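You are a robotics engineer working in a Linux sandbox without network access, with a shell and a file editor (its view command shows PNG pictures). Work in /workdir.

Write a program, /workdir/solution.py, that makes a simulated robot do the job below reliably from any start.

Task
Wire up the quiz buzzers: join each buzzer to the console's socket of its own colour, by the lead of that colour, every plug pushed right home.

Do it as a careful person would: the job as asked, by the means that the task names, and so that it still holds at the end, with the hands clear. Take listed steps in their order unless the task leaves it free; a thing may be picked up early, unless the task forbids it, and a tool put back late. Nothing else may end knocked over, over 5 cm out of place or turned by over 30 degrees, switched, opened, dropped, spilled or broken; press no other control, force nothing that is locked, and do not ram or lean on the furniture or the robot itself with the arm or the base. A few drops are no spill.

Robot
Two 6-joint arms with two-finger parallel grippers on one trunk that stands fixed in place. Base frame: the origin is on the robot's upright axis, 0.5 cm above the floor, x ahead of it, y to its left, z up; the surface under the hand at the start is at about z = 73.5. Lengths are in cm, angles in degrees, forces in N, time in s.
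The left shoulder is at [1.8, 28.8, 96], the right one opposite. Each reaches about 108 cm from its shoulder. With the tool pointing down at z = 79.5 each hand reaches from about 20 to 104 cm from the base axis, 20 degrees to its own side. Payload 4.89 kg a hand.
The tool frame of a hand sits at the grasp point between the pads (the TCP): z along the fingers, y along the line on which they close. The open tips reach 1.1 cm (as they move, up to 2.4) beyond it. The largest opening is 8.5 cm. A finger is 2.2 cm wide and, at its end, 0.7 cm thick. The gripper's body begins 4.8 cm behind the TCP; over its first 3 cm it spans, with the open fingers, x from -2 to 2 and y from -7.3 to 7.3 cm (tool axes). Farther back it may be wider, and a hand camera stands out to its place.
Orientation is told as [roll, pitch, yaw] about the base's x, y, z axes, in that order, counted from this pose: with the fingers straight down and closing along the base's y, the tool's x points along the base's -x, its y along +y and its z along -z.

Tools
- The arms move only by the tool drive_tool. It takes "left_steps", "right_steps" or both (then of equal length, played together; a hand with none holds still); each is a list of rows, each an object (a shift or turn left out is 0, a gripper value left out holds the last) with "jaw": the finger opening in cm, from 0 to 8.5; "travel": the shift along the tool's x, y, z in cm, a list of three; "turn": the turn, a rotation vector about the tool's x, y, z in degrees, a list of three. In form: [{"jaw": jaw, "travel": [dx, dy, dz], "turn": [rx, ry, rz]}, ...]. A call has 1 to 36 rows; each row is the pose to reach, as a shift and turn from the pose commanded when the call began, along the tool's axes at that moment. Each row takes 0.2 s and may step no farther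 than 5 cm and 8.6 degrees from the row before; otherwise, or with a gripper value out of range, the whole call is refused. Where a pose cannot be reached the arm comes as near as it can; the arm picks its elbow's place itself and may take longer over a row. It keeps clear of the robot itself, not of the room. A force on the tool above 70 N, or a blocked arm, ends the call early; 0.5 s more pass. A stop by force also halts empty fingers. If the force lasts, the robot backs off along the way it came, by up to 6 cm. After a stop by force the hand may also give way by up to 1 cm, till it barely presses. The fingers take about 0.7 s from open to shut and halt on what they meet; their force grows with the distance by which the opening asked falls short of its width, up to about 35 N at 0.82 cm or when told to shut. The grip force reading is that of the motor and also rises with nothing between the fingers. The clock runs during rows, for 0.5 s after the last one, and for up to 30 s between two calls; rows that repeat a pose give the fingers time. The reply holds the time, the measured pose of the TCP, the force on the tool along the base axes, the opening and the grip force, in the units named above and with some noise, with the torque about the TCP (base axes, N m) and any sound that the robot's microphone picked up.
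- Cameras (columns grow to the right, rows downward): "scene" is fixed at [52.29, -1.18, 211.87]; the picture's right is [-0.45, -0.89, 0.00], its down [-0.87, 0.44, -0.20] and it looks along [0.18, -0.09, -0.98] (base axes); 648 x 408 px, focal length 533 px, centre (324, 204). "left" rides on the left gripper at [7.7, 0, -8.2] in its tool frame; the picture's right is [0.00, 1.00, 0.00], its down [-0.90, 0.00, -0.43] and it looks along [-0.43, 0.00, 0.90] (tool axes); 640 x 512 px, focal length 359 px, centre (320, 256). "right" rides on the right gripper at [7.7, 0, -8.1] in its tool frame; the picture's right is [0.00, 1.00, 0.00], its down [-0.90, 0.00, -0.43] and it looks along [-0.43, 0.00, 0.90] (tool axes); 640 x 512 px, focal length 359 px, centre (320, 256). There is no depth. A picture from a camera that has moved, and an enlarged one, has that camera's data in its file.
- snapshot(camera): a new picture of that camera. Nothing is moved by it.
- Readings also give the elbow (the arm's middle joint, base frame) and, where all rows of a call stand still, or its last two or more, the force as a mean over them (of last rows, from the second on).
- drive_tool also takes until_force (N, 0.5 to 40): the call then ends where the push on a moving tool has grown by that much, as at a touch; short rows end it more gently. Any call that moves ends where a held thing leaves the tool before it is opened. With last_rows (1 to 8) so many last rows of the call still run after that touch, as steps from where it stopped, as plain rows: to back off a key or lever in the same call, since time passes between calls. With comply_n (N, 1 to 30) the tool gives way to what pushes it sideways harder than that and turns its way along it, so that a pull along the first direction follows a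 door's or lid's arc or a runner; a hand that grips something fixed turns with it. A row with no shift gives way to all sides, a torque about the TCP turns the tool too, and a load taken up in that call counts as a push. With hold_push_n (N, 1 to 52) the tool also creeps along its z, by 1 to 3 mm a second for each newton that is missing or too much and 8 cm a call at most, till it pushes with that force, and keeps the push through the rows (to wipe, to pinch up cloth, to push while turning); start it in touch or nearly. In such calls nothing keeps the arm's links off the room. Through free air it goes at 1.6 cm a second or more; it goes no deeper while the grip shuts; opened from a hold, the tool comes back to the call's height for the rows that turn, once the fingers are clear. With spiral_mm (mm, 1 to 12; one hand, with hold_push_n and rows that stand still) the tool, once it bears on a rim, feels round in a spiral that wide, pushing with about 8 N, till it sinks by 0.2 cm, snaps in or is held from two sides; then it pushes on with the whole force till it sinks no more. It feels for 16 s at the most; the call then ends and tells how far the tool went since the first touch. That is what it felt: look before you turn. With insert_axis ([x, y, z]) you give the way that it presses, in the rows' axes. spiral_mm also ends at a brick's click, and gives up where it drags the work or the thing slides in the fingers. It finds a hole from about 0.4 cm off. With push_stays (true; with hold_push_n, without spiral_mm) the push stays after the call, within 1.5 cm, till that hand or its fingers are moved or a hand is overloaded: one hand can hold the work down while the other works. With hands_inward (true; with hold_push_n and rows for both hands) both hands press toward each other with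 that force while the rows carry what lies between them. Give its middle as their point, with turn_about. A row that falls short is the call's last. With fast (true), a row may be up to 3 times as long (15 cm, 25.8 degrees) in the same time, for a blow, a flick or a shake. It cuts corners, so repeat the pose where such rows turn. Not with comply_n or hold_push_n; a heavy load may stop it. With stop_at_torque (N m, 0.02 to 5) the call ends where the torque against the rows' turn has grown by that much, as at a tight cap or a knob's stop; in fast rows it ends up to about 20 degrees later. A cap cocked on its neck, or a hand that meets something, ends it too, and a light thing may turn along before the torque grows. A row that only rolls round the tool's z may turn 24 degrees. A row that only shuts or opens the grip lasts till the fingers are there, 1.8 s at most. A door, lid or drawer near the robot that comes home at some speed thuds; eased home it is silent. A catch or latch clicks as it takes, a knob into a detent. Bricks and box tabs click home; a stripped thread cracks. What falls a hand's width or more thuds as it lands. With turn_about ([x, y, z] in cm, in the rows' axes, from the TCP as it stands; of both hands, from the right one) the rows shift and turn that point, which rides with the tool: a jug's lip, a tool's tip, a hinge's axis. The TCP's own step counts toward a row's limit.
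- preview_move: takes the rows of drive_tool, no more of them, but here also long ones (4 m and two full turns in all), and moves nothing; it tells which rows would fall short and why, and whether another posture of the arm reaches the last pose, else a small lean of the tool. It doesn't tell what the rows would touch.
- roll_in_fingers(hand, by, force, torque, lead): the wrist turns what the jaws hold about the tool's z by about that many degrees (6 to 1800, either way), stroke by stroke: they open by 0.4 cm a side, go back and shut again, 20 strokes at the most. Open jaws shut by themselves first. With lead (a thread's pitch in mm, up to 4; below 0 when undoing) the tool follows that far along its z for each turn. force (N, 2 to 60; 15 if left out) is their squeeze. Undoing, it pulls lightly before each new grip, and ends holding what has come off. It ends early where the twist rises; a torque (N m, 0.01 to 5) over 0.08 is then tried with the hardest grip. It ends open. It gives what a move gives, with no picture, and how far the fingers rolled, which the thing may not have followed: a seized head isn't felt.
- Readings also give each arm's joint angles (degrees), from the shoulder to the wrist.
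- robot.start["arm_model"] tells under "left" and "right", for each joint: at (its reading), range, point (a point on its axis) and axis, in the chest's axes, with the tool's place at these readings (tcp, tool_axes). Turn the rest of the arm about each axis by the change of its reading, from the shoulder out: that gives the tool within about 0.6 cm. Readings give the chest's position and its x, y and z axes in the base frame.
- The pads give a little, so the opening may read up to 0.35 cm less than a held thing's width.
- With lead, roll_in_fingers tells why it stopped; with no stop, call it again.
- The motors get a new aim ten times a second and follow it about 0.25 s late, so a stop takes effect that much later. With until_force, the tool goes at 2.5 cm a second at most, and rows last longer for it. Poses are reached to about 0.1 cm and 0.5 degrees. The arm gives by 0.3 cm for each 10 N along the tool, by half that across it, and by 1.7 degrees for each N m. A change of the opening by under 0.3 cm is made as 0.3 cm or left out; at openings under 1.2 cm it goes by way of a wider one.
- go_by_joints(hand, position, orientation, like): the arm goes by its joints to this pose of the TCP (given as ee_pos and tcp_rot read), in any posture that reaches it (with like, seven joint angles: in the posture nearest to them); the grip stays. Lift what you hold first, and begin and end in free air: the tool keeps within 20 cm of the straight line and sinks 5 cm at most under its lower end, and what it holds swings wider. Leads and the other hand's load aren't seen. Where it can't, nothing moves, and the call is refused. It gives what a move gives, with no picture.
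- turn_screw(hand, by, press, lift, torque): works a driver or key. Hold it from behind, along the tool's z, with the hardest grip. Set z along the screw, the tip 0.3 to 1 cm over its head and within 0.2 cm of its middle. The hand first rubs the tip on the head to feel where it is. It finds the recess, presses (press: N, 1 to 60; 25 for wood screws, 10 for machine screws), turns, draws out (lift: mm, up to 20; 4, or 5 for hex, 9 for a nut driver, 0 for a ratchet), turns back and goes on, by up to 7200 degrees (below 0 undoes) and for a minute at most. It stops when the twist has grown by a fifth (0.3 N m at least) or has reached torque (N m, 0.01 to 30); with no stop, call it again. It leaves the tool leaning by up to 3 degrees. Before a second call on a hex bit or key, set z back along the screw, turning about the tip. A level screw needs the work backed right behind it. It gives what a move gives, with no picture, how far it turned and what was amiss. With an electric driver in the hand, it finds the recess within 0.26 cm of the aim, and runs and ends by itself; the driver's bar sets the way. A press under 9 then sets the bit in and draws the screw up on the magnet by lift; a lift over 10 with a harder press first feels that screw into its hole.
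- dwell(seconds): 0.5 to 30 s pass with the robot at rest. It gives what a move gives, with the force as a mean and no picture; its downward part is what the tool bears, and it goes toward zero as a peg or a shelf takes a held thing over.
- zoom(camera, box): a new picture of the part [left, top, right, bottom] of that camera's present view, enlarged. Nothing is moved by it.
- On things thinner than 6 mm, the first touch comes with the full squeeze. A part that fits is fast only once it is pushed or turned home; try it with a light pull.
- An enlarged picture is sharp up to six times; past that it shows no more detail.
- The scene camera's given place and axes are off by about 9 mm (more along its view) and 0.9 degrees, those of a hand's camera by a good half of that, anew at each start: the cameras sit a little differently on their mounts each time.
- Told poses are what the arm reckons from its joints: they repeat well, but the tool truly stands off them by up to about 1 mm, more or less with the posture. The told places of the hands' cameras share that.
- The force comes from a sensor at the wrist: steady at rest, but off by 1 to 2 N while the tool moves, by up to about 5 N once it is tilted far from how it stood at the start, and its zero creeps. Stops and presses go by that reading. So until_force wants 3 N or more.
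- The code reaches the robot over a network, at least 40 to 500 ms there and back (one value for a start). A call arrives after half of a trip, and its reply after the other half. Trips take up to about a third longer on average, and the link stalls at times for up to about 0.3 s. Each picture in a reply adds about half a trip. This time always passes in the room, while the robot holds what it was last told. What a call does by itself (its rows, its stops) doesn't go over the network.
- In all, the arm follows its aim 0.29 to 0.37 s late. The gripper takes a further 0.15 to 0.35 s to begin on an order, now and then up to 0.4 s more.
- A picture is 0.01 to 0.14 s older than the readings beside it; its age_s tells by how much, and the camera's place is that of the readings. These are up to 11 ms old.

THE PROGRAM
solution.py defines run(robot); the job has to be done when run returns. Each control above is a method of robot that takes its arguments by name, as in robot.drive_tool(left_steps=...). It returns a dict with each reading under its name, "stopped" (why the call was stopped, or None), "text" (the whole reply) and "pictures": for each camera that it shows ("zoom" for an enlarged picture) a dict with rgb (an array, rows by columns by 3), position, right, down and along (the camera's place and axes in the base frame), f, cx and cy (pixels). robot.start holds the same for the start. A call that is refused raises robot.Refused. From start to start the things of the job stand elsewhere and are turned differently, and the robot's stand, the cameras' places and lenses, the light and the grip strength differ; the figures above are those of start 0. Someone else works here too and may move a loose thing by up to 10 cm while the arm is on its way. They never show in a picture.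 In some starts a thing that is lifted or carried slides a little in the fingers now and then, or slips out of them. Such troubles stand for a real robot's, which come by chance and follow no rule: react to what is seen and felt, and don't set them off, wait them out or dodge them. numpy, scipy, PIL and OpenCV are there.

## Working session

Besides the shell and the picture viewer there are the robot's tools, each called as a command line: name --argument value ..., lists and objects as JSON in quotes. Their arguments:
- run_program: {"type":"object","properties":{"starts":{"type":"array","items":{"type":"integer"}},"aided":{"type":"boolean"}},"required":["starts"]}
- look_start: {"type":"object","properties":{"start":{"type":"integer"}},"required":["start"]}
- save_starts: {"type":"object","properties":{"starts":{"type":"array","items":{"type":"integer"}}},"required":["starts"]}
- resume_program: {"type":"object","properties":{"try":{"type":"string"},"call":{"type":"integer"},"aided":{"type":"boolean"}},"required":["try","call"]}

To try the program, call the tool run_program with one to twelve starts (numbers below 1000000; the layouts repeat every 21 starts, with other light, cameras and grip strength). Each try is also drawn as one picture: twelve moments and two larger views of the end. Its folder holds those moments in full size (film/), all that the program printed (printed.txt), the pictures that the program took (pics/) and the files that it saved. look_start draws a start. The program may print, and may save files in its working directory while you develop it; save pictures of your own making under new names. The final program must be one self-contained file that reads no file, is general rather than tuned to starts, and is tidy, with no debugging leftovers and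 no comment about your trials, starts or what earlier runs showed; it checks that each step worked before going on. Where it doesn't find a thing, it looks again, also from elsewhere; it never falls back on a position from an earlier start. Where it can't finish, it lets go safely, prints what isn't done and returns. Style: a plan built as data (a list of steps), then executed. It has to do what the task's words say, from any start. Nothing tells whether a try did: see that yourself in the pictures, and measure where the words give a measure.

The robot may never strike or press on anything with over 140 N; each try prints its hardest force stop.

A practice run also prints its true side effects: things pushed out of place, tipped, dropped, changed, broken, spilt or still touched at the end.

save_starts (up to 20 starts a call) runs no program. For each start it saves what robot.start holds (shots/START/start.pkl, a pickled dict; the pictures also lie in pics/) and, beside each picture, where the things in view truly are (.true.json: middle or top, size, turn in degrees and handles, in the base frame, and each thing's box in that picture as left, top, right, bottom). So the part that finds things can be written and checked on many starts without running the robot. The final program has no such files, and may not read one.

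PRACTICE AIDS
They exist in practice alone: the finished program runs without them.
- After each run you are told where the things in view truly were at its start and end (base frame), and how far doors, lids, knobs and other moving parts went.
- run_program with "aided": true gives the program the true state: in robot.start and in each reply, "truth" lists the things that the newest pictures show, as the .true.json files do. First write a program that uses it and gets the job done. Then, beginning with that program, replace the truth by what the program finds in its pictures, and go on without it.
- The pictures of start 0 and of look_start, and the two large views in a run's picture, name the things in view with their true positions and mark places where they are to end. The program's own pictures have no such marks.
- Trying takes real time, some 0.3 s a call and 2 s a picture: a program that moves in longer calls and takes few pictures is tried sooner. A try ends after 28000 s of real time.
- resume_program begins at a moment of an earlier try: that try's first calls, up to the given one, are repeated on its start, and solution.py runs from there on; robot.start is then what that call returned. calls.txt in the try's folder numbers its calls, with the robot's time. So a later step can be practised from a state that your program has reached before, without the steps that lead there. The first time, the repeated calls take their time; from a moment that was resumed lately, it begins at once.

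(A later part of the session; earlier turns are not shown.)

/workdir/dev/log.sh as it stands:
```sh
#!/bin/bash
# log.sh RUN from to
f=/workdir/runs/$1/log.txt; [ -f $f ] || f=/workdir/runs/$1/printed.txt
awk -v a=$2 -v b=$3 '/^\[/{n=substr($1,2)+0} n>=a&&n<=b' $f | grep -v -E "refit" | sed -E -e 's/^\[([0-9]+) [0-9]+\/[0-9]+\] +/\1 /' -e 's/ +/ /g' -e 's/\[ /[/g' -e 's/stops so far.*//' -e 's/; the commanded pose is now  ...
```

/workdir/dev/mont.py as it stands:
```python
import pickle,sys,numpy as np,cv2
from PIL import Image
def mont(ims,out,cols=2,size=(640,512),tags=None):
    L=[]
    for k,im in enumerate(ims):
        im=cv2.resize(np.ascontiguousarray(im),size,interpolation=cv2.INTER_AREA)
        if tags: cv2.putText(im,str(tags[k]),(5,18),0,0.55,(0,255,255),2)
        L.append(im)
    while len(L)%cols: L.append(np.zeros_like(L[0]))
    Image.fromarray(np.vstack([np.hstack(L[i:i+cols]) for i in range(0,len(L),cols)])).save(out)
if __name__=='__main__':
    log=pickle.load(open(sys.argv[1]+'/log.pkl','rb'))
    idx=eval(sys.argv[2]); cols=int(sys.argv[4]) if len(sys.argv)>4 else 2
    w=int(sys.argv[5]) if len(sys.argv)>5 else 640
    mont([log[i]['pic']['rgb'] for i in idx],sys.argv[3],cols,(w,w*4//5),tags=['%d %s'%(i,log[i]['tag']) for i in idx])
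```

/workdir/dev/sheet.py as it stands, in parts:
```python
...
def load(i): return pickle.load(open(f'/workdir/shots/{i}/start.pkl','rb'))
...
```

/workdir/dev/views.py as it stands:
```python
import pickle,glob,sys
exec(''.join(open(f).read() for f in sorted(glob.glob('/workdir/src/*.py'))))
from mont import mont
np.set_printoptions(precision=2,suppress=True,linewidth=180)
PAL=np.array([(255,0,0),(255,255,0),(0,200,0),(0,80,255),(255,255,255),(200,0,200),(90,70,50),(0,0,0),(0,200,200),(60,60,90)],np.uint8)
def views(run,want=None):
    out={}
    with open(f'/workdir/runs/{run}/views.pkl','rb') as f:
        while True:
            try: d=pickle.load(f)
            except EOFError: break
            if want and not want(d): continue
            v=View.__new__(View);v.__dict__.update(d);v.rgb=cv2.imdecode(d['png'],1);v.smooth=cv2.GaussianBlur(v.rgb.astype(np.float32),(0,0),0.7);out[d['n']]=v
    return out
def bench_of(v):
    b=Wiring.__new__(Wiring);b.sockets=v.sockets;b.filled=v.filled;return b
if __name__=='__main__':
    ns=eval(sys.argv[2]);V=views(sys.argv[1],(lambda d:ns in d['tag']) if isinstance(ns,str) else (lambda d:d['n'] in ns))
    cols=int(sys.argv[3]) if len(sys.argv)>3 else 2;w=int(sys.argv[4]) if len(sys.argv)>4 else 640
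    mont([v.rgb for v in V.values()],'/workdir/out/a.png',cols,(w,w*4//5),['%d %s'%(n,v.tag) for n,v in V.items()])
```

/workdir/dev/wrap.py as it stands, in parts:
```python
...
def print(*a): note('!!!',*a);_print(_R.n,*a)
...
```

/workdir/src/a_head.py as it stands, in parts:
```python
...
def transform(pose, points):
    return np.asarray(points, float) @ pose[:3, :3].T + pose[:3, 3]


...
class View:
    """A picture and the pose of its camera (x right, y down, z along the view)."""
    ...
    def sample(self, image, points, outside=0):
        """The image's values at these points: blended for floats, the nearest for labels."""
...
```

run_program --starts '[0,1,2,4,7,3]' --aided true

```text
start 0: the program ran to its end; ended at 1574 s after 656 calls; force stops 0; side effects: none; picture: runs/010_start0/film.png
truly, at the start (base frame, cm): red lead middle [69.7, -0.8, 73.8]; red jack plug middle [82.1, -0.7, 74.2], turned -98.0 degrees; red jack plug middle [81.6, -4.3, 74.2], turned -98.0 degrees; yellow lead middle [69.8, -7.4, 73.8]; yellow jack plug middle [82.1, -8.9, 74.2], turned -105.0 degrees; yellow jack plug middle [81.1, -12.3, 74.2], turned -105.0 degrees; green lead middle [73.3, 6.3, 73.8]; green jack plug middle [85.7, 5.5, 74.2], turned -102.0 degrees; green jack plug middle [85.0, 2.0, 74.2], turned -102.0 degrees; blue lead middle [74.7, -30.0, 73.9]; blue jack plug middle [86.8, -33.1, 74.2], turned -120.0 degrees; blue jack plug middle [85.0, -36.2, 74.2], turned -120.0 degrees; white lead middle [70.3, -15.0, 73.8]; white jack plug middle [82.7, -16.1, 74.2], turned -103.0 degrees; white jack plug middle [81.8, -19.6, 74.2], turned -103.0 degrees; purple lead middle [64.7, -27.1, 73.8]
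truly, at the end (base frame, cm): red lead middle [80.4, 11.5, 76.1]; red jack plug middle [86.8, 25.1, 76.7], turned -101.0 degrees; red jack plug middle [90.9, -3.5, 76.7], turned -103.0 degrees; yellow lead middle [79.8, 3.7, 76.3]; yellow jack plug middle [85.4, 18.5, 76.7], turned -101.0 degrees; yellow jack plug middle [88.9, -12.9, 76.7], turned -103.0 degrees; green lead middle [76.5, 1.8, 75.0]; green jack plug middle [84.0, 11.8, 76.7], turned -102.0 degrees; green jack plug middle [89.9, -8.2, 76.7], turned -102.0 degrees; blue lead middle [71.5, -24.6, 75.0]; blue jack plug middle [87.9, -17.6, 76.7], turned -102.0 degrees; blue jack plug middle [73.3, -38.2, 76.7], turned -102.0 degrees; white lead middle [70.7, -30.3, 75.6]; white jack plug middle [86.9, -22.3, 76.7], turned -102.0 degrees; white jack plug middle [71.8, -44.9, 76.7], turned -102.0 degrees; purple lead middle [70.1, -36.2, 76.0]
110 connect console red - the plug is not home
129 connect console red - the plug is not home
148 connect console red - the plug is not home
167 connect console red - the plug is not home
186 connect console red - the plug is not home
205 connect console red - the plug is not home
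224 connect console red - the plug is not home
243 connect console red - the plug is not home
281 connect buzzer yellow - the plug is not home
380 connect buzzer purple - the plug is not home
449 connect console white - the plug is not home
514 connect console red - the plug is not home
533 connect console red - the plug is not home
552 connect console red - the plug is not home
571 connect console red - the plug is not home
614 connect console red - the plug is not home
633 connect console red - the plug is not home
656 All twelve plugs are home.

start 1: the program ran to its end; ended at 2283 s after 935 calls; force stops 0; side effects: none; picture: runs/010_start1/film.png
truly, at the start (base frame, cm): red lead middle [63.2, 35.0, 73.6]; red jack plug middle [74.7, 39.4, 74.0], turned -78.0 degrees; red jack plug middle [75.5, 35.9, 74.0], turned -78.0 degrees; yellow lead middle [66.4, 28.4, 73.6]; yellow jack plug middle [78.0, 32.7, 74.0], turned -78.0 degrees; yellow jack plug middle [78.8, 29.2, 74.0], turned -78.0 degrees; green lead middle [57.1, 42.8, 73.6]; green jack plug middle [69.1, 45.8, 74.0], turned -84.0 degrees; green jack plug middle [69.5, 42.3, 74.0], turned -84.0 degrees; blue lead middle [73.1, 9.1, 73.6]; blue jack plug middle [85.4, 11.2, 74.0], turned -89.0 degrees; blue jack plug middle [85.4, 7.6, 74.0], turned -89.0 degrees; white lead middle [68.1, 21.7, 73.6]; white jack plug middle [79.6, 26.2, 74.0], turned -77.0 degrees; white jack plug middle [80.4, 22.7, 74.0], turned -77.0 degrees; purple lead middle [64.6, 13.7, 73.6]
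truly, at the end (base frame, cm): red lead middle [68.0, 49.5, 75.1]; red jack plug middle [67.9, 64.6, 76.5], turned -77.0 degrees; red jack plug middle [83.6, 40.3, 76.5], turned -77.0 degrees; yellow lead middle [71.2, 42.7, 75.6]; yellow jack plug middle [69.4, 58.0, 76.5], turned -77.0 degrees; yellow jack plug middle [85.7, 31.0, 76.5], turned -78.0 degrees; green lead middle [69.5, 43.0, 75.7]; green jack plug middle [70.9, 51.4, 76.5], turned -77.0 degrees; green jack plug middle [84.7, 35.6, 76.5], turned 102.0 degrees; blue lead middle [75.4, 12.7, 75.2]; blue jack plug middle [86.8, 26.2, 76.5], turned -77.0 degrees; blue jack plug middle [82.1, 1.4, 76.5], turned -78.0 degrees; white lead middle [76.8, 9.1, 75.7]; white jack plug middle [87.8, 21.6, 76.5], turned -77.0 degrees; white jack plug middle [83.6, -5.2, 76.5], turned -78.0 degrees; purple lead middle [78.2, 2.5, 76.3]
fingers
131 connect console red - something is in the way of the fingers
140 connect console red - no plug was found that can be taken
148 connect console red - the fingers did not close on the lead
157 connect console red - the fingers did not close on the lead
168 connect console green - something is in the way of the fingers
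178 connect console green - the lead was caught on its way
193 connect console green - something is in the way of the fingers
203 connect console green - the lead was caught on its way
215 connect console green - the lead was caught on its way
227 connect console green - the lead was caught on its way
239 connect console green - the lead was caught on its way
251 connect console green - the lead was caught on its way
274 connect buzzer yellow - the plug is not home
350 connect buzzer blue - the plug is not home
407 connect console purple - something is in the way of the fingers
418 connect console purple - something is in the way of the fingers
429 connect console purple - something is in the way of the fingers
439 connect console purple - something is in the way of the fingers
449 connect console purple - something is in the way of the fingers
459 connect console purple - something is in the way of the fingers
468 connect console purple - the fingers did not close on the lead
475 connect console purple - something is in the way of the fingers
515 connect console white - the plug is not home
534 connect console white - the plug is not home
553 connect console white - the plug is not home
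572 connect console white - the plug is not home
591 connect console white - the plug is not home
617 connect console blue - the lead was caught on its way
629 connect console blue - the lead was caught on its way
641 connect console blue - the lead was caught on its way
653 connect console blue - the lead was caught on its way
664 connect console blue - something is in the way of the fingers
678 connect console blue - the lead was caught on its way
762 connect console green - the lead was caught on its way
778 connect console green - the lead was caught on its way
794 connect console green - the lead was caught on its way
810 connect console green - the lead was caught on its way
822 connect console red - something is in the way of the fingers
832 connect console red - something is in the way of the fingers
846 connect console red - something is in the way of the fingers
871 connect console red - the plug is not home
935 All twelve plugs are home.

start 2: the program ran to its end; ended at 1924 s after 761 calls; force stops 0; side effects: none; picture: runs/010_start2/film.png
truly, at the start (base frame, cm): red lead middle [67.5, 26.8, 75.3]; red jack plug middle [79.7, 29.3, 75.6], turned -84.0 degrees; red jack plug middle [79.8, 25.6, 75.6], turned -89.0 degrees; yellow lead middle [70.1, 19.6, 75.2]; yellow jack plug middle [82.3, 21.7, 75.6], turned -89.0 degrees; yellow jack plug middle [82.3, 18.1, 75.6], turned -89.0 degrees; green lead middle [75.0, 31.3, 75.2]; green jack plug middle [85.5, 37.7, 75.6], turned -68.0 degrees; green jack plug middle [87.1, 34.4, 75.6], turned -68.0 degrees; blue lead middle [70.6, -2.6, 75.2]; blue jack plug middle [82.6, 0.5, 75.6], turned -83.0 degrees; blue jack plug middle [83.0, -3.0, 75.6], turned -83.0 degrees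; white lead middle [69.8, 11.9, 75.2]; white jack plug middle [81.9, 14.3, 75.6], turned -87.0 degrees; white jack plug middle [82.1, 10.8, 75.6], turned -87.0 degrees; purple lead middle [71.2, 4.8, 75.2]
truly, at the end (base frame, cm): red lead middle [74.1, 40.4, 77.8]; red jack plug middle [76.0, 55.4, 78.1], turned -84.0 degrees; red jack plug middle [88.3, 29.3, 78.1], turned -85.0 degrees; yellow lead middle [75.4, 33.0, 77.7]; yellow jack plug middle [76.6, 48.7, 78.1], turned -84.0 degrees; yellow jack plug middle [89.0, 19.7, 78.1], turned -86.0 degrees; green lead middle [72.8, 30.3, 76.5]; green jack plug middle [77.2, 41.9, 78.1], turned -85.0 degrees; green jack plug middle [88.7, 24.5, 78.1], turned -85.0 degrees; blue lead middle [79.6, 2.5, 77.7]; blue jack plug middle [89.6, 14.9, 78.1], turned 95.0 degrees; blue jack plug middle [81.6, -9.1, 78.1], turned -85.0 degrees; white lead middle [77.2, -2.0, 77.0]; white jack plug middle [90.0, 10.1, 78.1], turned -85.0 degrees; white jack plug middle [82.2, -15.9, 78.1], turned -85.0 degrees; purple lead middle [78.3, -6.9, 77.7]
34 connect buzzer green - the fingers did not close on the lead
105 connect console red - something is in the way of the fingers
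119 connect console red - something is in the way of the fingers
129 connect console red - something is in the way of the fingers
165 connect console red - the plug is not home
220 connect buzzer yellow - the plug is not home
307 connect buzzer purple - the plug is not home
332 connect console purple - something is in the way of the fingers
341 connect console purple - no plug was found that can be taken
349 connect console purple - no plug was found that can be taken
357 connect console purple - no plug was found that can be taken
365 connect console purple - no plug was found that can be taken
373 connect console purple - no plug was found that can be taken
381 connect console purple - no plug was found that can be taken
393 connect console purple - no plug was found that can be taken
451 connect console blue - no plug was found that can be taken
460 connect console blue - the lead was caught on its way
472 connect console blue - the lead was caught on its way
484 connect console blue - the lead was caught on its way
496 connect console blue - the lead was caught on its way
508 connect console blue - the lead was caught on its way
520 connect console blue - the lead was caught on its way
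532 connect console blue - the lead was caught on its way
587 connect console purple - no plug was found that can be taken
603 connect console purple - no plug was found that can be taken
641 connect console purple - the plug is not home
660 connect console purple - the plug is not home
672 connect console blue - something is in the way of the fingers
683 connect console blue - the lead was caught on its way
761 All twelve plugs are home.

start 4: the program ran to its end; ended at 1134 s after 431 calls; force stops 0; side effects: none; picture: runs/010_start4/film.png
truly, at the start (base frame, cm): red lead middle [67.1, -14.6, 74.5]; red jack plug middle [79.5, -14.7, 74.9], turned -99.0 degrees; red jack plug middle [78.9, -18.3, 74.9], turned -99.0 degrees; yellow lead middle [66.5, -20.8, 74.5]; yellow jack plug middle [78.8, -22.1, 74.9], turned -105.0 degrees; yellow jack plug middle [77.9, -25.6, 74.9], turned -105.0 degrees; green lead middle [71.0, -6.9, 74.5]; green jack plug middle [83.3, -8.5, 74.9], turned -106.0 degrees; green jack plug middle [82.3, -11.9, 74.9], turned -106.0 degrees; blue lead middle [73.2, -48.9, 78.2]; blue jack plug middle [84.2, -49.9, 74.9], turned -106.0 degrees; blue jack plug middle [83.2, -53.4, 74.9], turned -106.0 degrees; white lead middle [64.3, -27.2, 74.5]; white jack plug middle [76.6, -29.0, 74.9], turned -107.0 degrees; white jack plug middle [75.6, -32.4, 74.9], turned -107.0 degrees; purple lead middle [59.4, -36.8, 74.5]
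truly, at the end (base frame, cm): red lead middle [77.6, -2.1, 77.1]; red jack plug middle [84.4, 11.3, 77.4], turned -104.0 degrees; red jack plug middle [87.2, -17.5, 77.4], turned -105.0 degrees; yellow lead middle [76.4, -9.6, 77.0]; yellow jack plug middle [82.7, 4.7, 77.4], turned -104.0 degrees; yellow jack plug middle [84.8, -26.8, 77.4], turned -105.0 degrees; green lead middle [73.0, -11.5, 75.7]; green jack plug middle [81.0, -1.8, 77.4], turned -104.0 degrees; green jack plug middle [86.0, -22.1, 77.4], turned -105.0 degrees; blue lead middle [66.6, -37.8, 76.1]; blue jack plug middle [83.6, -31.4, 77.4], turned -105.0 degrees; blue jack plug middle [68.0, -51.3, 77.4], turned -105.0 degrees; white lead middle [65.9, -43.2, 76.9]; white jack plug middle [82.4, -36.1, 77.4], turned -104.0 degrees; white jack plug middle [66.3, -57.9, 77.4], turned -105.0 degrees; purple lead middle [64.9, -49.2, 76.9]
98 connect console red - the fingers did not close on the lead
111 connect console red - the fingers did not close on the lead
121 connect console red - the fingers did not close on the lead
134 connect console red - the fingers did not close on the lead
170 connect console red - the plug is not home
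223 connect buzzer yellow - the plug is not home
305 connect buzzer purple - the plug is not home
374 connect console white - the plug is not home
431 All twelve plugs are home.

start 7: the program ran to its end; ended at 1819 s after 672 calls; force stops 0; side effects: none; picture: runs/010_start7/film.png
truly, at the start (base frame, cm): red lead middle [71.8, -1.5, 73.6]; red jack plug middle [84.2, -2.3, 74.0], turned -102.0 degrees; red jack plug middle [83.4, -5.8, 74.0], turned -102.0 degrees; yellow lead middle [67.3, -6.5, 73.6]; yellow jack plug middle [79.5, -8.5, 74.0], turned -108.0 degrees; yellow jack plug middle [78.4, -12.0, 74.0], turned -108.0 degrees; green lead middle [71.1, 5.7, 73.6]; green jack plug middle [83.5, 4.8, 74.0], turned -103.0 degrees; green jack plug middle [82.7, 1.3, 74.0], turned -103.0 degrees; blue lead middle [63.3, -28.4, 73.6]; blue jack plug middle [75.7, -29.4, 74.0], turned -103.0 degrees; blue jack plug middle [74.9, -32.9, 74.0], turned -103.0 degrees; white lead middle [66.1, -14.3, 73.6]; white jack plug middle [78.4, -15.7, 74.0], turned -105.0 degrees; white jack plug middle [77.5, -19.1, 74.0], turned -105.0 degrees; purple lead middle [64.4, -21.7, 73.6]
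truly, at the end (base frame, cm): red lead middle [78.5, 11.0, 76.2]; red jack plug middle [84.8, 24.7, 76.5], turned -101.0 degrees; red jack plug middle [89.2, -3.9, 76.5], turned -101.0 degrees; yellow lead middle [77.8, 3.2, 76.0]; yellow jack plug middle [83.3, 18.1, 76.5], turned -101.0 degrees; yellow jack plug middle [87.3, -13.3, 76.5], turned -102.0 degrees; green lead middle [75.3, 0.7, 74.9]; green jack plug middle [82.1, 11.4, 76.5], turned -101.0 degrees; green jack plug middle [88.3, -8.6, 76.5], turned -102.0 degrees; blue lead middle [70.1, -25.3, 74.9]; blue jack plug middle [86.4, -18.0, 76.5], turned -102.0 degrees; blue jack plug middle [72.0, -38.8, 76.5], turned -102.0 degrees; white lead middle [71.0, -29.2, 75.9]; white jack plug middle [85.4, -22.7, 76.5], turned -102.0 degrees; white jack plug middle [70.6, -45.4, 76.5], turned -102.0 degrees; purple lead middle [68.8, -36.8, 76.0]
85 connect console red - the fingers did not close on the lead
95 connect console red - the fingers did not close on the lead
108 connect console red - the fingers did not close on the lead
121 connect console red - the fingers did not close on the lead
132 connect console red - something is in the way of the fingers
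141 connect console red - no plug was found that can be taken
151 connect console red - something is in the way of the fingers
160 connect console red - the fingers did not close on the lead
172 connect console green - the lead was caught on its way
183 connect console green - no plug was found that can be taken
207 connect console green - the plug is not home
264 connect console yellow - the plug is not home
334 connect console purple - the fingers did not close on the lead
344 connect console purple - the fingers did not close on the lead
355 connect console purple - something is in the way of the fingers
368 connect console purple - the fingers did not close on the lead
381 connect console purple - the fingers did not close on the lead
390 connect console purple - no plug was found that can be taken
424 connect console purple - the plug is not home
483 connect console blue - the lead was caught on its way
494 connect console blue - the fingers did not close on the lead
501 connect console blue - the plug is no longer where it was
512 connect console blue - the lead was caught on its way
525 connect console blue - the lead was caught on its way
538 connect console blue - the lead was caught on its way
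547 connect console blue - the plug is no longer where it was
554 connect console blue - the plug is no longer where it was
575 connect console blue - the lead was caught on its way
588 connect console blue - the lead was caught on its way
611 connect console blue - the plug is not home
672 All twelve plugs are home.

start 3: the program ran to its end; ended at 2846 s after 1222 calls; force stops 0; side effects: none; picture: runs/010_start3/film.png
truly, at the start (base frame, cm): red lead middle [69.9, 3.2, 74.9]; red jack plug middle [82.2, 3.2, 75.3], turned -98.0 degrees; red jack plug middle [81.7, -0.3, 75.3], turned -98.0 degrees; yellow lead middle [71.4, -4.4, 74.9]; yellow jack plug middle [83.8, -4.5, 75.3], turned -99.0 degrees; yellow jack plug middle [83.2, -8.0, 75.3], turned -99.0 degrees; green lead middle [73.9, 10.9, 74.9]; green jack plug middle [86.3, 10.1, 75.3], turned -102.0 degrees; green jack plug middle [85.5, 6.6, 75.3], turned -102.0 degrees; blue lead middle [78.3, -25.1, 74.9]; blue jack plug middle [89.4, -30.3, 75.3], turned -123.0 degrees; blue jack plug middle [87.6, -33.4, 75.3], turned -124.0 degrees; white lead middle [65.8, -10.9, 74.9]; white jack plug middle [78.2, -11.3, 75.3], turned -100.0 degrees; white jack plug middle [77.5, -14.8, 75.3], turned -100.0 degrees; purple lead middle [71.0, -18.2, 75.1]
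truly, at the end (base frame, cm): red lead middle [69.7, 32.5, 71.9]; red jack plug middle [86.1, 29.4, 77.8], turned -99.0 degrees; red jack plug middle [65.5, 32.5, 54.6], turned 169.0 degrees; yellow lead middle [80.3, 7.6, 77.5]; yellow jack plug middle [85.1, 22.6, 77.8], turned -99.0 degrees; yellow jack plug middle [90.2, -8.5, 77.8], turned -100.0 degrees; green lead middle [76.4, 6.0, 76.1]; green jack plug middle [84.0, 15.9, 77.8], turned -99.0 degrees; green jack plug middle [89.9, -3.6, 77.7], turned -100.0 degrees; blue lead middle [73.6, -20.9, 76.2]; blue jack plug middle [89.5, -13.3, 77.8], turned -99.0 degrees; blue jack plug middle [75.9, -34.6, 77.8], turned -99.0 degrees; white lead middle [72.9, -26.7, 76.9]; white jack plug middle [88.7, -18.0, 77.8], turned -99.0 degrees; white jack plug middle [74.9, -41.3, 77.8], turned -100.0 degrees; purple lead middle [72.0, -32.8, 77.0]
e lead
175 connect console red - the fingers did not close on the lead
186 connect console red - something is in the way of the fingers
204 connect console green - no plug was found that can be taken
220 connect console green - no plug was found that can be taken
262 connect console green - the plug is not home
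281 connect console green - the plug is not home
300 connect console green - the plug is not home
319 connect console green - the plug is not home
338 connect console green - the plug is not home
357 connect console green - the plug is not home
422 connect console yellow - the plug is not home
503 connect console purple - the plug is not home
522 connect console purple - the plug is not home
541 connect console purple - the plug is not home
560 connect console purple - the plug is not home
579 connect console purple - the plug is not home
598 connect console purple - the plug is not home
617 connect console purple - the plug is not home
636 connect console purple - the plug is not home
685 connect console blue - no plug was found that can be taken
716 connect console blue - the plug is not home
735 connect console blue - the plug is not home
775 connect console purple - the plug is not home
794 connect console purple - the plug is not home
813 connect console purple - the plug is not home
832 connect console purple - the plug is not home
857 connect console green - the plug is not home
876 connect console green - the plug is not home
895 connect console green - the plug is not home
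914 connect console green - the plug is not home
928 connect console red - the lead was caught on its way
944 connect console red - the lead was caught on its way
960 connect console red - the lead was caught on its way
976 connect console red - the lead was caught on its way
1011 connect console purple - the plug is not home
1030 connect console purple - the plug is not home
1049 connect console purple - the plug is not home
1068 connect console purple - the plug is not home
1093 connect console green - the plug is not home
1112 connect console green - the plug is not home
1131 connect console green - the plug is not home
1150 connect console green - the plug is not home
1164 connect console red - the lead was caught on its way
1180 connect console red - the lead was caught on its way
1196 connect console red - the lead was caught on its way
1212 connect console red - the lead was caught on its way
1222 Not home: red console plug, green console plug, purple console plug
```

```bash
cd /workdir/dev && cat > seq.py <<'EOF'
from views import *
# seq.py run:lo-hi ...
ims=[];tags=[]
for a in sys.argv[1:]:
    r,_,rg=a.partition(':');lo,hi=map(int,(rg or '0-9999').split('-'))
    V=views(r,lambda d:lo<=d['n']<=hi and ('choose' in d['tag'] or 'overview' in d['tag']) and d['camera'][2,3]>35)
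    ims+=[v.rgb[:360] for v in V.values()];tags+=['%s:%d'%(r[9:],n) for n in V]
print(len(ims))
mont(ims[:30],'/workdir/out/a.png',5,(384,216),tags)
EOF
python3 seq.py 010_start0:0-110 010_start1:0-170 010_start4:0-160 010_start7:40-110
```

```text
32
```

View /workdir/out/a.png

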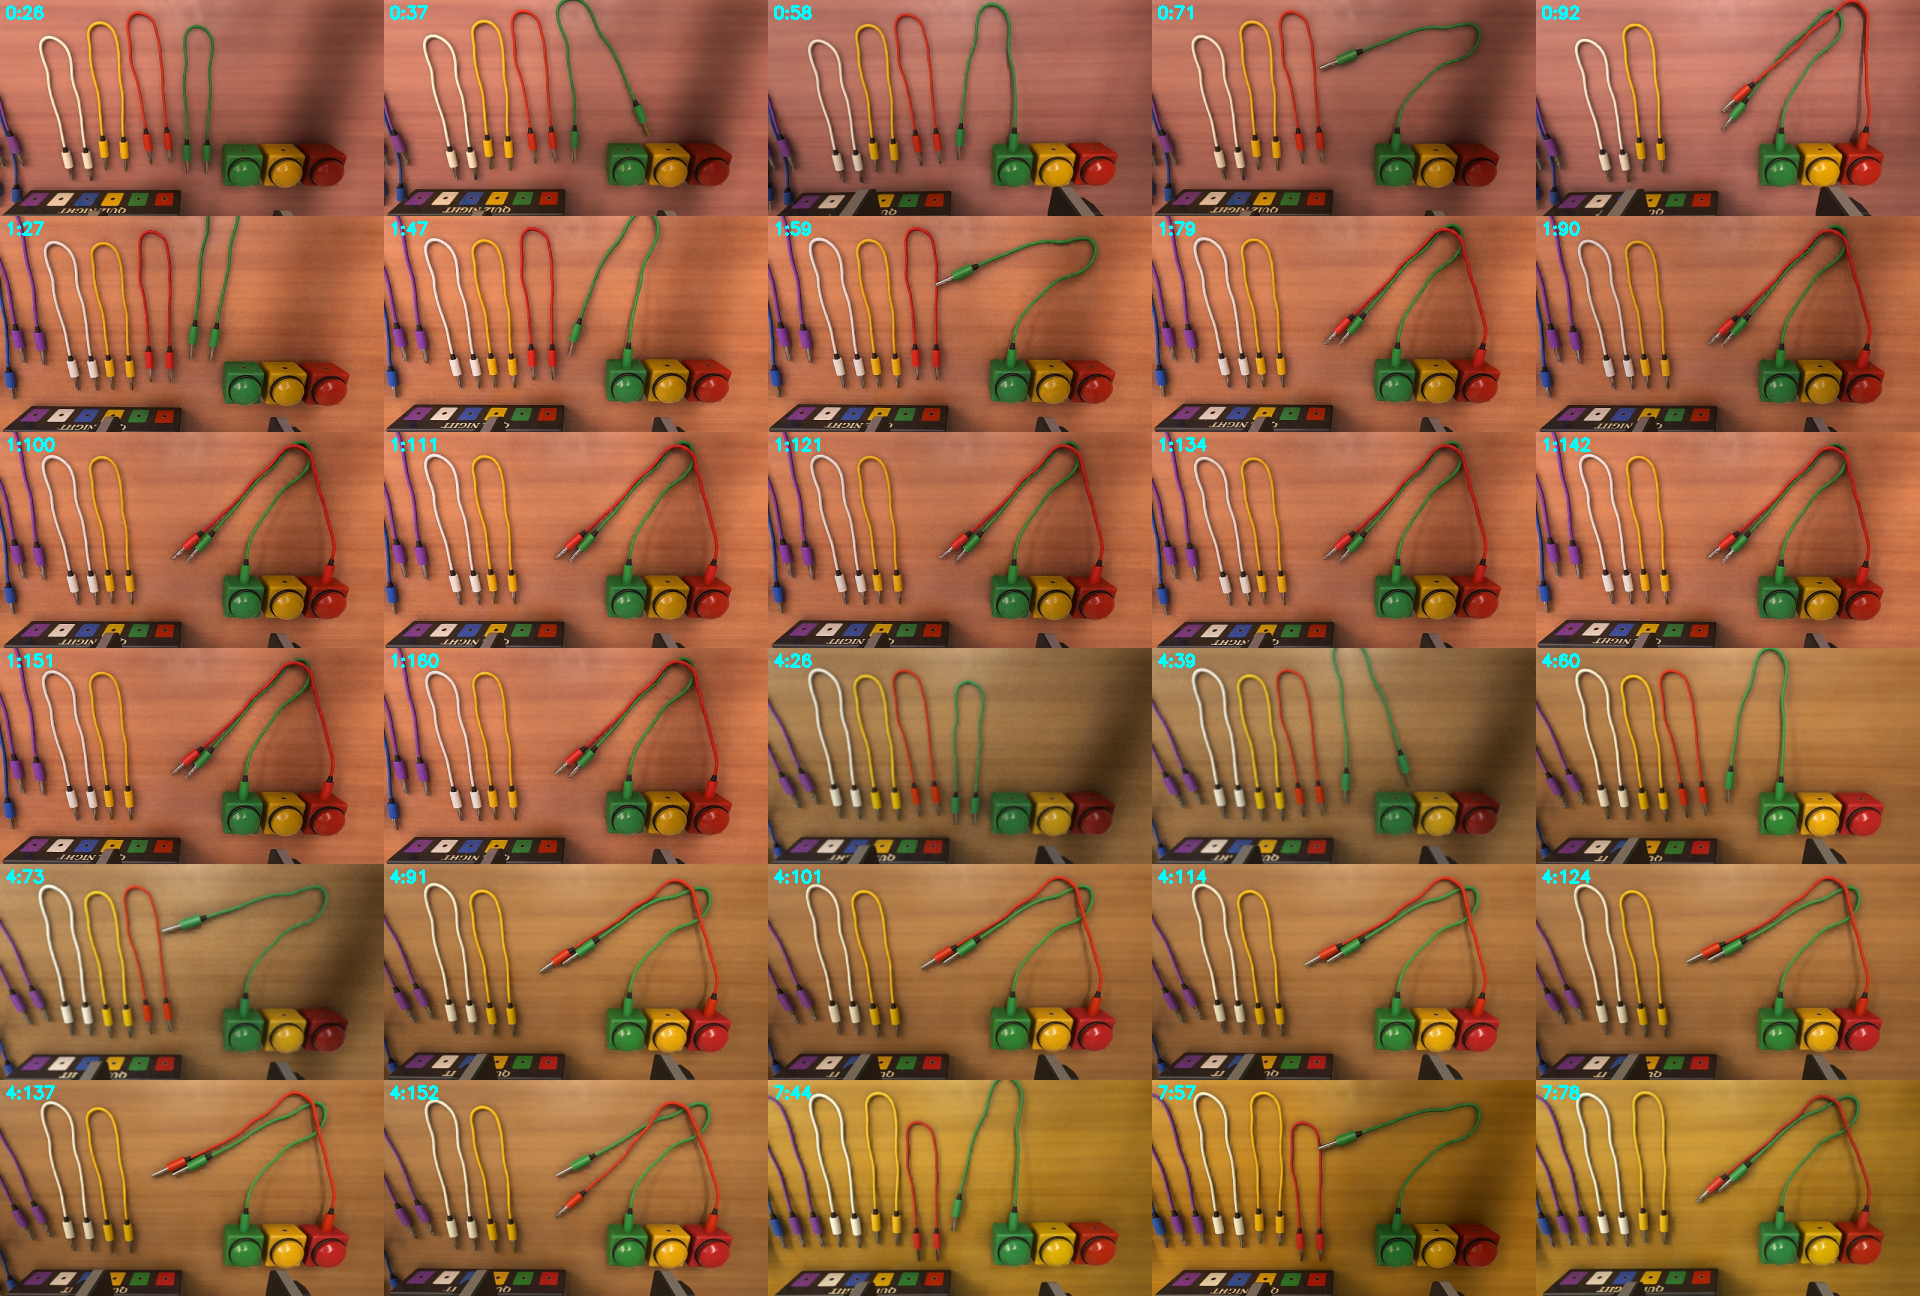

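```bash
cd /workdir/dev && ./log.sh 010_start0 44 56 200; ./log.sh 010_start0 116 125 200;  ./log.sh 010_start0 287 296 200; ./log.sh 010_start0 386 396 200; ./log.sh 010_start3 509 518 200; for r in 0 1 2 3 4 7; do echo "== $r"; ./log.sh 010_start$r 0 9999 | grep -E "hold_|until: 40" | grep -E "w 1\.[34]" | sed -E 's/^([0-9]+) ([lr]) .*\} \[([-0-9.]+) .* F \[([-0-9.]+) .* w [0-9.]+/\1\2 \3 \4/; s/stopped in row [0-9]+ : FORCE/S/; s/heard: //' | tr '\n' ';'; echo; done
```

```text
44 l 13 {until: 7} [-17.14 25.61 5.26] [-0.3 -17.9 0.1] F [-0. -1.2 -1.5] w 1.43 
45 look aim<g
45 aim (buzzer, green) [0. 0.02 0.01] [-15.98 25.53 3.12 -1.03 0.46] bite 1.45
46 l 16 {until: 7} [-14.15 25.65 5.32] [0.3 -16.8 -0.5] F [-6. -0.7 -0.1] w 1.43 
47 l 14 {hold_: 48} [-11.62 25.67 5.2 ] [0.5 -14.7 -0.3] F [-45.6 1.5 4.7] w 1.43 heard: snap
48 l 1 [-11.62 25.67 5.2 ] [0.5 -14.7 -0.3] F [-45.7 1.4 4.7] w 1.43 
49 l 1 [-11.62 25.67 5.2 ] [0.5 -14.7 -0.3] F [1.1 -0.8 -0.2] w 2.27 
50 l 2 {until: 7} [-11.71 25.61 6.52] [0.2 -17. -0.5] F [-2.7 -0.5 1.7] w 2.27 stopped in row 1 : FORCE
51 l 2 [-11.58 25.64 5.68] [0.5 -14.1 -0.2] F [-24.2 -0.5 13.3] w 2.27 
52 l 5 {until: 4} [-12.54 25.39 4.65] [0.8 -15.3 -0.4] F [0.4 -0.4 0.2] w 2.19 
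53 l 3 {until: 7} [-14.65 25.36 12.51] [0.8 -15.3 -0.4] F [-0.2 -0.8 -0.4] w 2.19 
54 l 2 {until: 7} [-12.03 25.56 15.78] [-0.2 -15. -0.1] F [0. -1. -0.8] w 8.53 
55 look inspect
55 plug_gap green [-10. 25.6 3.2] -0.03774181319069392
55 === aside (console, green)
56 l 11 {until: 7} [-48.7 42.27 32.4 ] [0. -0.2 11.9] F [-0.1 0.4 0. ] w 8.53 
116 look inspect
116 plug_gap red [0. 12. 3.2] 1.882058380763107
117 r 5 {until: 7} [-7.15 11.96 9.74] [0.2 -8.2 -0.2] F [0.3 0.3 0.2] w 2.0 
118 r 11 {until: 4} [-6.56 12.01 4.79] [0.2 -8.2 0.3] F [0.4 -0.4 0. ] w 2.0 
119 r 1 [-6.56 12.03 4.78] [-0.3 -8. 0.3] F [0.7 -0.3 0.2] w 0.76 
120 r 27 {until: 40} [-5.88 12.12 4.74] [-0.7 -6.3 0.5] F [-1.2 -0.8 1.2] w 0.76 stopped in row 17 : FORCE
121 r 1 [-5.89 12.11 4.73] [-0.7 -6.4 0.5] F [2.9 -0.3 1.8] w 0.76 
122 r 1 [-5.99 12.16 4.75] [-0.7 -6.4 0.5] F [0.4 -0.3 -0.2] w 1.59 
123 r 2 {until: 7} [-6.83 12.27 12.45] [-0.7 -6.5 0.5] F [0.7 0.2 -0.9] w 1.59 
124 r 2 {until: 7} [-3.36 12.14 15.56] [-0.2 -14.5 -0.1] F [0.6 -0.2 -1. ] w 8.53 
125 look inspect
125 plug_gap red [0. 12. 3.2] 1.302993442398312
287 look inspect
287 plug_gap yellow [-10. 32.4 3.2] 1.1964805168858206
288 l 5 {until: 7} [-16.55 32.29 9.74] [-0.1 -7.6 -0.1] F [-0.7 -0.7 1.1] w 2.0 
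289 l 12 {until: 4} [-15.78 32.41 4.73] [-0.2 -8.1 -0.1] F [-0.2 -0.5 0.7] w 2.0 
290 l 1 [-15.78 32.41 4.72] [-0.2 -8.2 -0.2] F [0.5 -0.9 0.7] w 0.81 
291 l 14 {hold_: 48} [-14.25 32.44 4.64] [-0.2 -5.8 -0.1] F [-50.2 1.4 9.2] w 0.89 heard: snap
292 l 1 [-14.25 32.44 4.63] [-0.2 -5.8 -0.1] F [-46.7 1.1 8.7] w 0.89 
293 l 1 [-14.26 32.46 4.63] [-0.2 -5.8 -0.1] F [0.4 -0.2 1. ] w 1.65 
294 l 2 {until: 7} [-13.92 32.45 12.59] [-0.2 -8.2 -0.1] F [0.7 0.1 0.4] w 1.65 
295 l 1 {until: 7} [-12.05 32.39 15.81] [-0.1 -15.1 0. ] F [-0.1 -0.5 0.6] w 8.48 
296 look inspect
296 plug_gap yellow [-10. 32.4 3.2] -0.03376785435111529
296 === connect (console, yellow)
386 look inspect
386 plug_gap purple [-10. -39.21 3.2 ] 1.2134602055511579
387 r 5 {until: 7} [-16.51 -39.23 9.71] [-0.1 -7.8 -0. ] F [-0.1 -0. 0.4] w 1.97 
388 r 12 {until: 4} [-15.82 -39.22 4.72] [-0.2 -8.2 -0. ] F [0.6 -0.2 0.2] w 1.97 
389 r 1 [-15.83 -39.23 4.71] [-0.2 -8.2 -0.1] F [0.7 -0.7 0.1] w 0.76 
390 r 22 {until: 40} [-14.55 -39.15 4.65] [-0.2 -6.3 -0.1] F [-4.4 -0. 3.2] w 0.81 stopped in row 22 : FORCE heard: snap
391 r 1 [-14.55 -39.15 4.64] [-0.2 -6.4 -0.1] F [-1.1 -0.5 2.2] w 0.81 
392 r 1 [-14.55 -39.13 4.53] [-0.2 -6.5 -0.1] F [-0.5 -0.3 -0.5] w 1.65 
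393 r 3 {until: 7} [-15.49 -39.08 12.54] [-0.2 -6.5 -0.1] F [-0.1 -0. -0.2] w 1.65 
394 r 2 {until: 7} [-13.39 -39.03 15.6 ] [-0.1 -14.8 -0.1] F [-0.3 0.6 -0.7] w 8.53 
395 look inspect
395 plug_gap purple [-10. -39.21 3.2 ] 0.050297701734031364
395 === connect (console, purple)
396 r 7 {until: 7} [-18.25 -16.94 28.45] [-0.1 -0.3 -0. ] F [-0.3 -0.3 -0.1] w 8.53 
509 look inspect
509 plug_gap purple [0. -12. 3.2] 1.6341743181144537
510 r 5 {until: 7} [-7.03 -12.13 9.71] [-0.2 -8. -0. ] F [1.7 -0.3 1.7] w 1.99 
511 r 11 {until: 4} [-6.33 -11.96 4.76] [-0.2 -8.1 -0. ] F [1.8 -0.1 1.4] w 1.99 
512 r 1 [-6.32 -11.93 4.74] [-0.2 -8.1 0.4] F [1.8 -0.9 1.7] w 0.77 
513 r 26 {until: 40} [-5.88 -11.95 4.72] [-0.3 -6.7 0.4] F [-2.2 -1.1 3.5] w 0.77 stopped in row 15 : FORCE
514 r 1 [-5.9 -11.97 4.69] [-0.2 -7.9 0.5] F [-1.1 0. 1.5] w 0.77 
515 r 1 [-5.83 -12.01 4.72] [-0.2 -7.9 0.5] F [2. -0.7 0.4] w 1.61 
516 r 2 {until: 7} [-6.9 -11.93 12.51] [-0.2 -7.9 0.5] F [1.2 -0.8 1.3] w 1.61 
517 r 2 {until: 7} [-3.19 -11.93 15.96] [0.1 -15.1 -0.4] F [1.4 -0.2 0.7] w 8.52 
518 look inspect
518 plug_gap purple [0. -12. 3.2] 1.2848781308611028
== 0
47l -11.62 -45.6 snap;81l -11.62 -47.8 snap;255r -2.19 -32. snap;309r -1.72 -39.7 snap;341r -12.15 -32.7 snap;407r -2.22 -31.4 snap;424r -11.73 -29.9 snap;476r -2.28 -33.7 snap;
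== 1
37l -11.56 -48.2 snap;69l -11.49 -47.5 snap;304l -1.62 -49.8 snap;391r -12.04 -33.3 snap;489r -12.09 -42.2 snap;693l -1.92 -47.5 snap;735l -1.7 -48.4 snap;905l -1.64 -43.9 snap;
== 2
58l -11.54 -48.3 snap;87l -11.56 -49.1 snap;192l -1.59 -46. snap;247l -1.46 -47.3 snap;268r -12.1 -24.6 snap;406r -11.68 -33.2 snap;435l -1.6 -47.2 snap;698l -1.59 -48.8 snap;
== 3
47l -11.64 -47.3 snap;82l -11.65 -48. snap;372l -11.66 -50.3 snap;449r -11.47 -32.4 snap;478r -12.21 -31.1 snap;651r -12.03 -35.3 snap;668r -2.2 -26.9 snap;
== 4
49l -11.63 -48.9 snap;83l -11.59 -47.2 snap;197r -1.92 -20.1 snap;251r -1.62 -22.9 snap;268r -11.5 -27.6 snap;332r -1.87 -26.5 snap;349r -11.73 -28.2 snap;402r -1.75 -27. snap;
== 7
36l -12.05 -47.6 snap;67l -11.67 -46.9 snap;235l -11.68 -49.3 snap;291r -12.07 -30.8 snap;320r -11.76 -31.9 snap;451r -11.88 -27.4 snap;468r -2.27 -30.3 snap;642r -1.77 -38.2 snap;
```

```bash
cd /workdir/dev && cat > lay2.py <<'EOF'
from views import *
ims=[];sel=[0,1,2,3,4,7]
for i in sel:
    s=pickle.load(open(f'/workdir/shots/{i}/start.pkl','rb'));v=View(s['pictures']['scene'])
    F=list(views('010_start%d'%i,lambda d:25<d['n']<32).values())[0].bench
    ys,xs=np.meshgrid(np.linspace(80,-80,640),np.linspace(30,-60,360))
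    im=v.sample(v.rgb.astype(np.float32),transform(F,np.stack([xs,ys,0*xs],-1))).astype(np.uint8)
    for x in (-30,-40): cv2.line(im,(0,(30-x)*4),(640,(30-x)*4),(0,255,255))
    for y in (-50,50): cv2.line(im,((80-y)*4,0),((80-y)*4,360),(0,255,255))
    ims.append(im)
mont(ims,'/workdir/out/a.png',3,(640,360),sel)
EOF
python3 lay2.py
```

```text
(no output)
```

View /workdir/out/a.png

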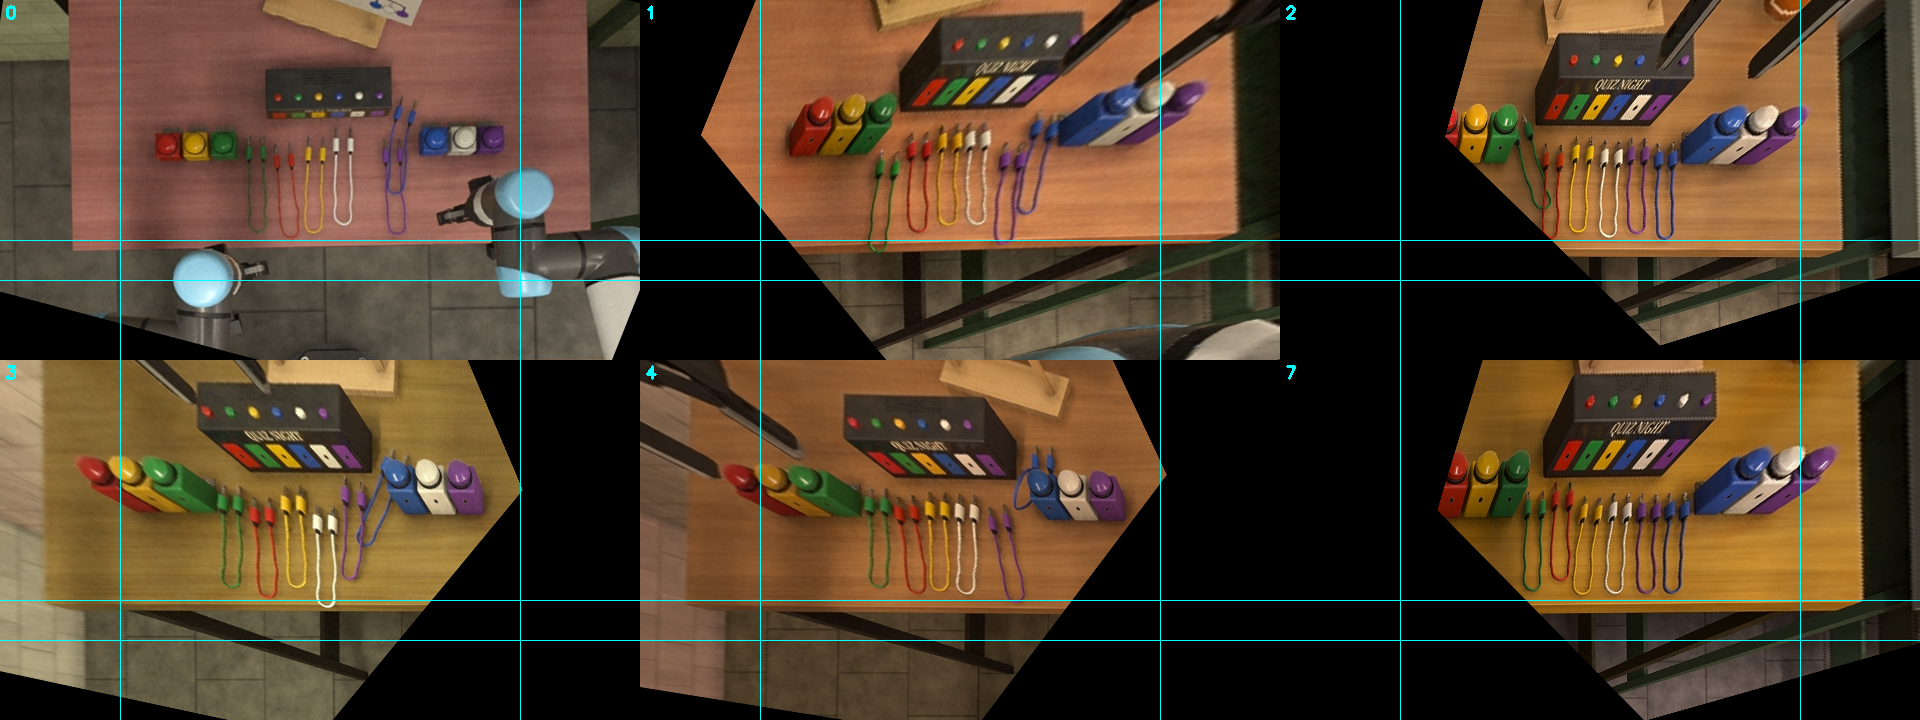

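```bash
cd /workdir/dev && python3 seq.py 010_start1:170-220 010_start1:320-400 010_start1:600-640 010_start2:275-345 010_start2:440-480 010_start3:85-200; ./log.sh 010_start1 205 216 200; ./log.sh 010_start2 462 473 200
```

```text
30
205 l 1 [-21.57 27.83 3.15] [-0.2 0.2 -35. ] F [0.2 0.3 0.2] w 1.28 
205 === connect (console, green)
206 l 3 {until: 7} [-21.57 27.79 12.43] [-0.2 0.2 -35. ] F [-0.3 -0. -0.5] w 1.28 
207 l 6 {until: 7} [-16.24 17.18 27.37] [0.3 -0.2 -0.2] F [-1.4 0.4 -0.5] w 8.51 
208 look choose_grasp
208 best_grasp (console, green) left [-21.47 28.64 0.21 0. -31.16] behind 11.7 tc 3.0 (False, 0, 0, 0, 1.7, 0) cost 7.7
209 l 5 [-14.55 28.84 13.22] [-0.1 0.1 0.1] F [-0.8 0.2 0.4] w 8.51 
210 look choose_grasp
210 best_grasp (console, green) left [-21.45 27.72 0.21 0. -40.29] behind 11.2 tc 2.8 (False, 0, 0, 0, 1.7, 0) cost 7.2
211 l 8 [-21.44 27.66 7.38] [0. -0.2 -40.1] F [-0.3 0.2 0.8] w 1.72 
212 l 12 {until: 4} [-21.46 27.72 2.56] [0. 0.1 -40.4] F [-1.2 0.7 1.3] w 1.72 stopped in row 12 : FORCE
213 l 1 [-21.46 27.72 2.56] [0. 0.1 -40.4] F [-0.6 0.9 0.7] w 0.29 
214 l 17 {until: 7} [-21.27 27.64 4.76] [0. 0.1 -40.3] F [3.6 -0.6 -1.3] w 0.29 stopped in row 3 : FORCE
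215 l 2 [-21.51 27.73 3.04] [0. 0.1 -40.3] F [1.7 -0.3 0.3] w 0.29 
215 !!! connect console green - the lead was caught on its way
216 l 2 {until: 4} [-21.52 27.73 3.03] [0. 0.1 -40.3] F [1.8 -0.1 0.1] w 0.29 
462 l 1 [-22.1 -28.03 3.05] [0.2 0.4 33.9] F [0.4 0.6 -0.6] w 1.33 
462 === connect (console, blue)
463 l 3 {until: 7} [-22.09 -28.02 12.51] [0.2 0.4 33.9] F [0.4 0.5 -1.3] w 1.33 
464 l 5 {until: 7} [-17.65 -16.9 27.69] [-0.2 0. -0.1] F [0.2 0.1 -1.1] w 8.53 
465 look choose_grasp
465 best_grasp (console, blue) left [-21.7 -28.44 0.21 -0. 26.82] behind 12.3 tc 3.3 (False, 0, 0, 0, 1.7, 0) cost 8.1
466 l 5 [-16.13 -28.37 13.56] [0. 0. -0.1] F [0.5 0.5 -0.7] w 8.53 
467 look choose_grasp
467 best_grasp (console, blue) left [-21.48 -27.49 0.21 -0. 30.74] behind 11.7 tc 3.0 (False, 0, 0, 0, 1.7, 0) cost 7.5
468 l 7 [-21.38 -27.52 7.3 ] [0.3 -0.3 30.7] F [0.2 -0. -0.7] w 1.73 
469 l 11 {until: 4} [-21.44 -27.46 2.31] [0.1 0.1 30.8] F [0. 0. -0.4] w 1.73 
470 l 1 [-21.44 -27.47 2.33] [0.1 0.1 30.8] F [-0.1 0.4 -0.4] w 0.24 
471 l 21 {until: 7} [-21.24 -27.29 5.29] [0.1 0.2 30.6] F [4.7 1.7 -3.2] w 0.24 stopped in row 4 : FORCE
472 l 3 [-21.62 -27.52 3.06] [0. 0.1 30.6] F [3.4 1.1 -0.4] w 0.24 
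472 !!! connect console blue - the lead was caught on its way
473 l 2 {until: 4} [-21.62 -27.56 3.02] [0. 0.1 30.6] F [3.3 0.8 -0.7] w 0.24 
```

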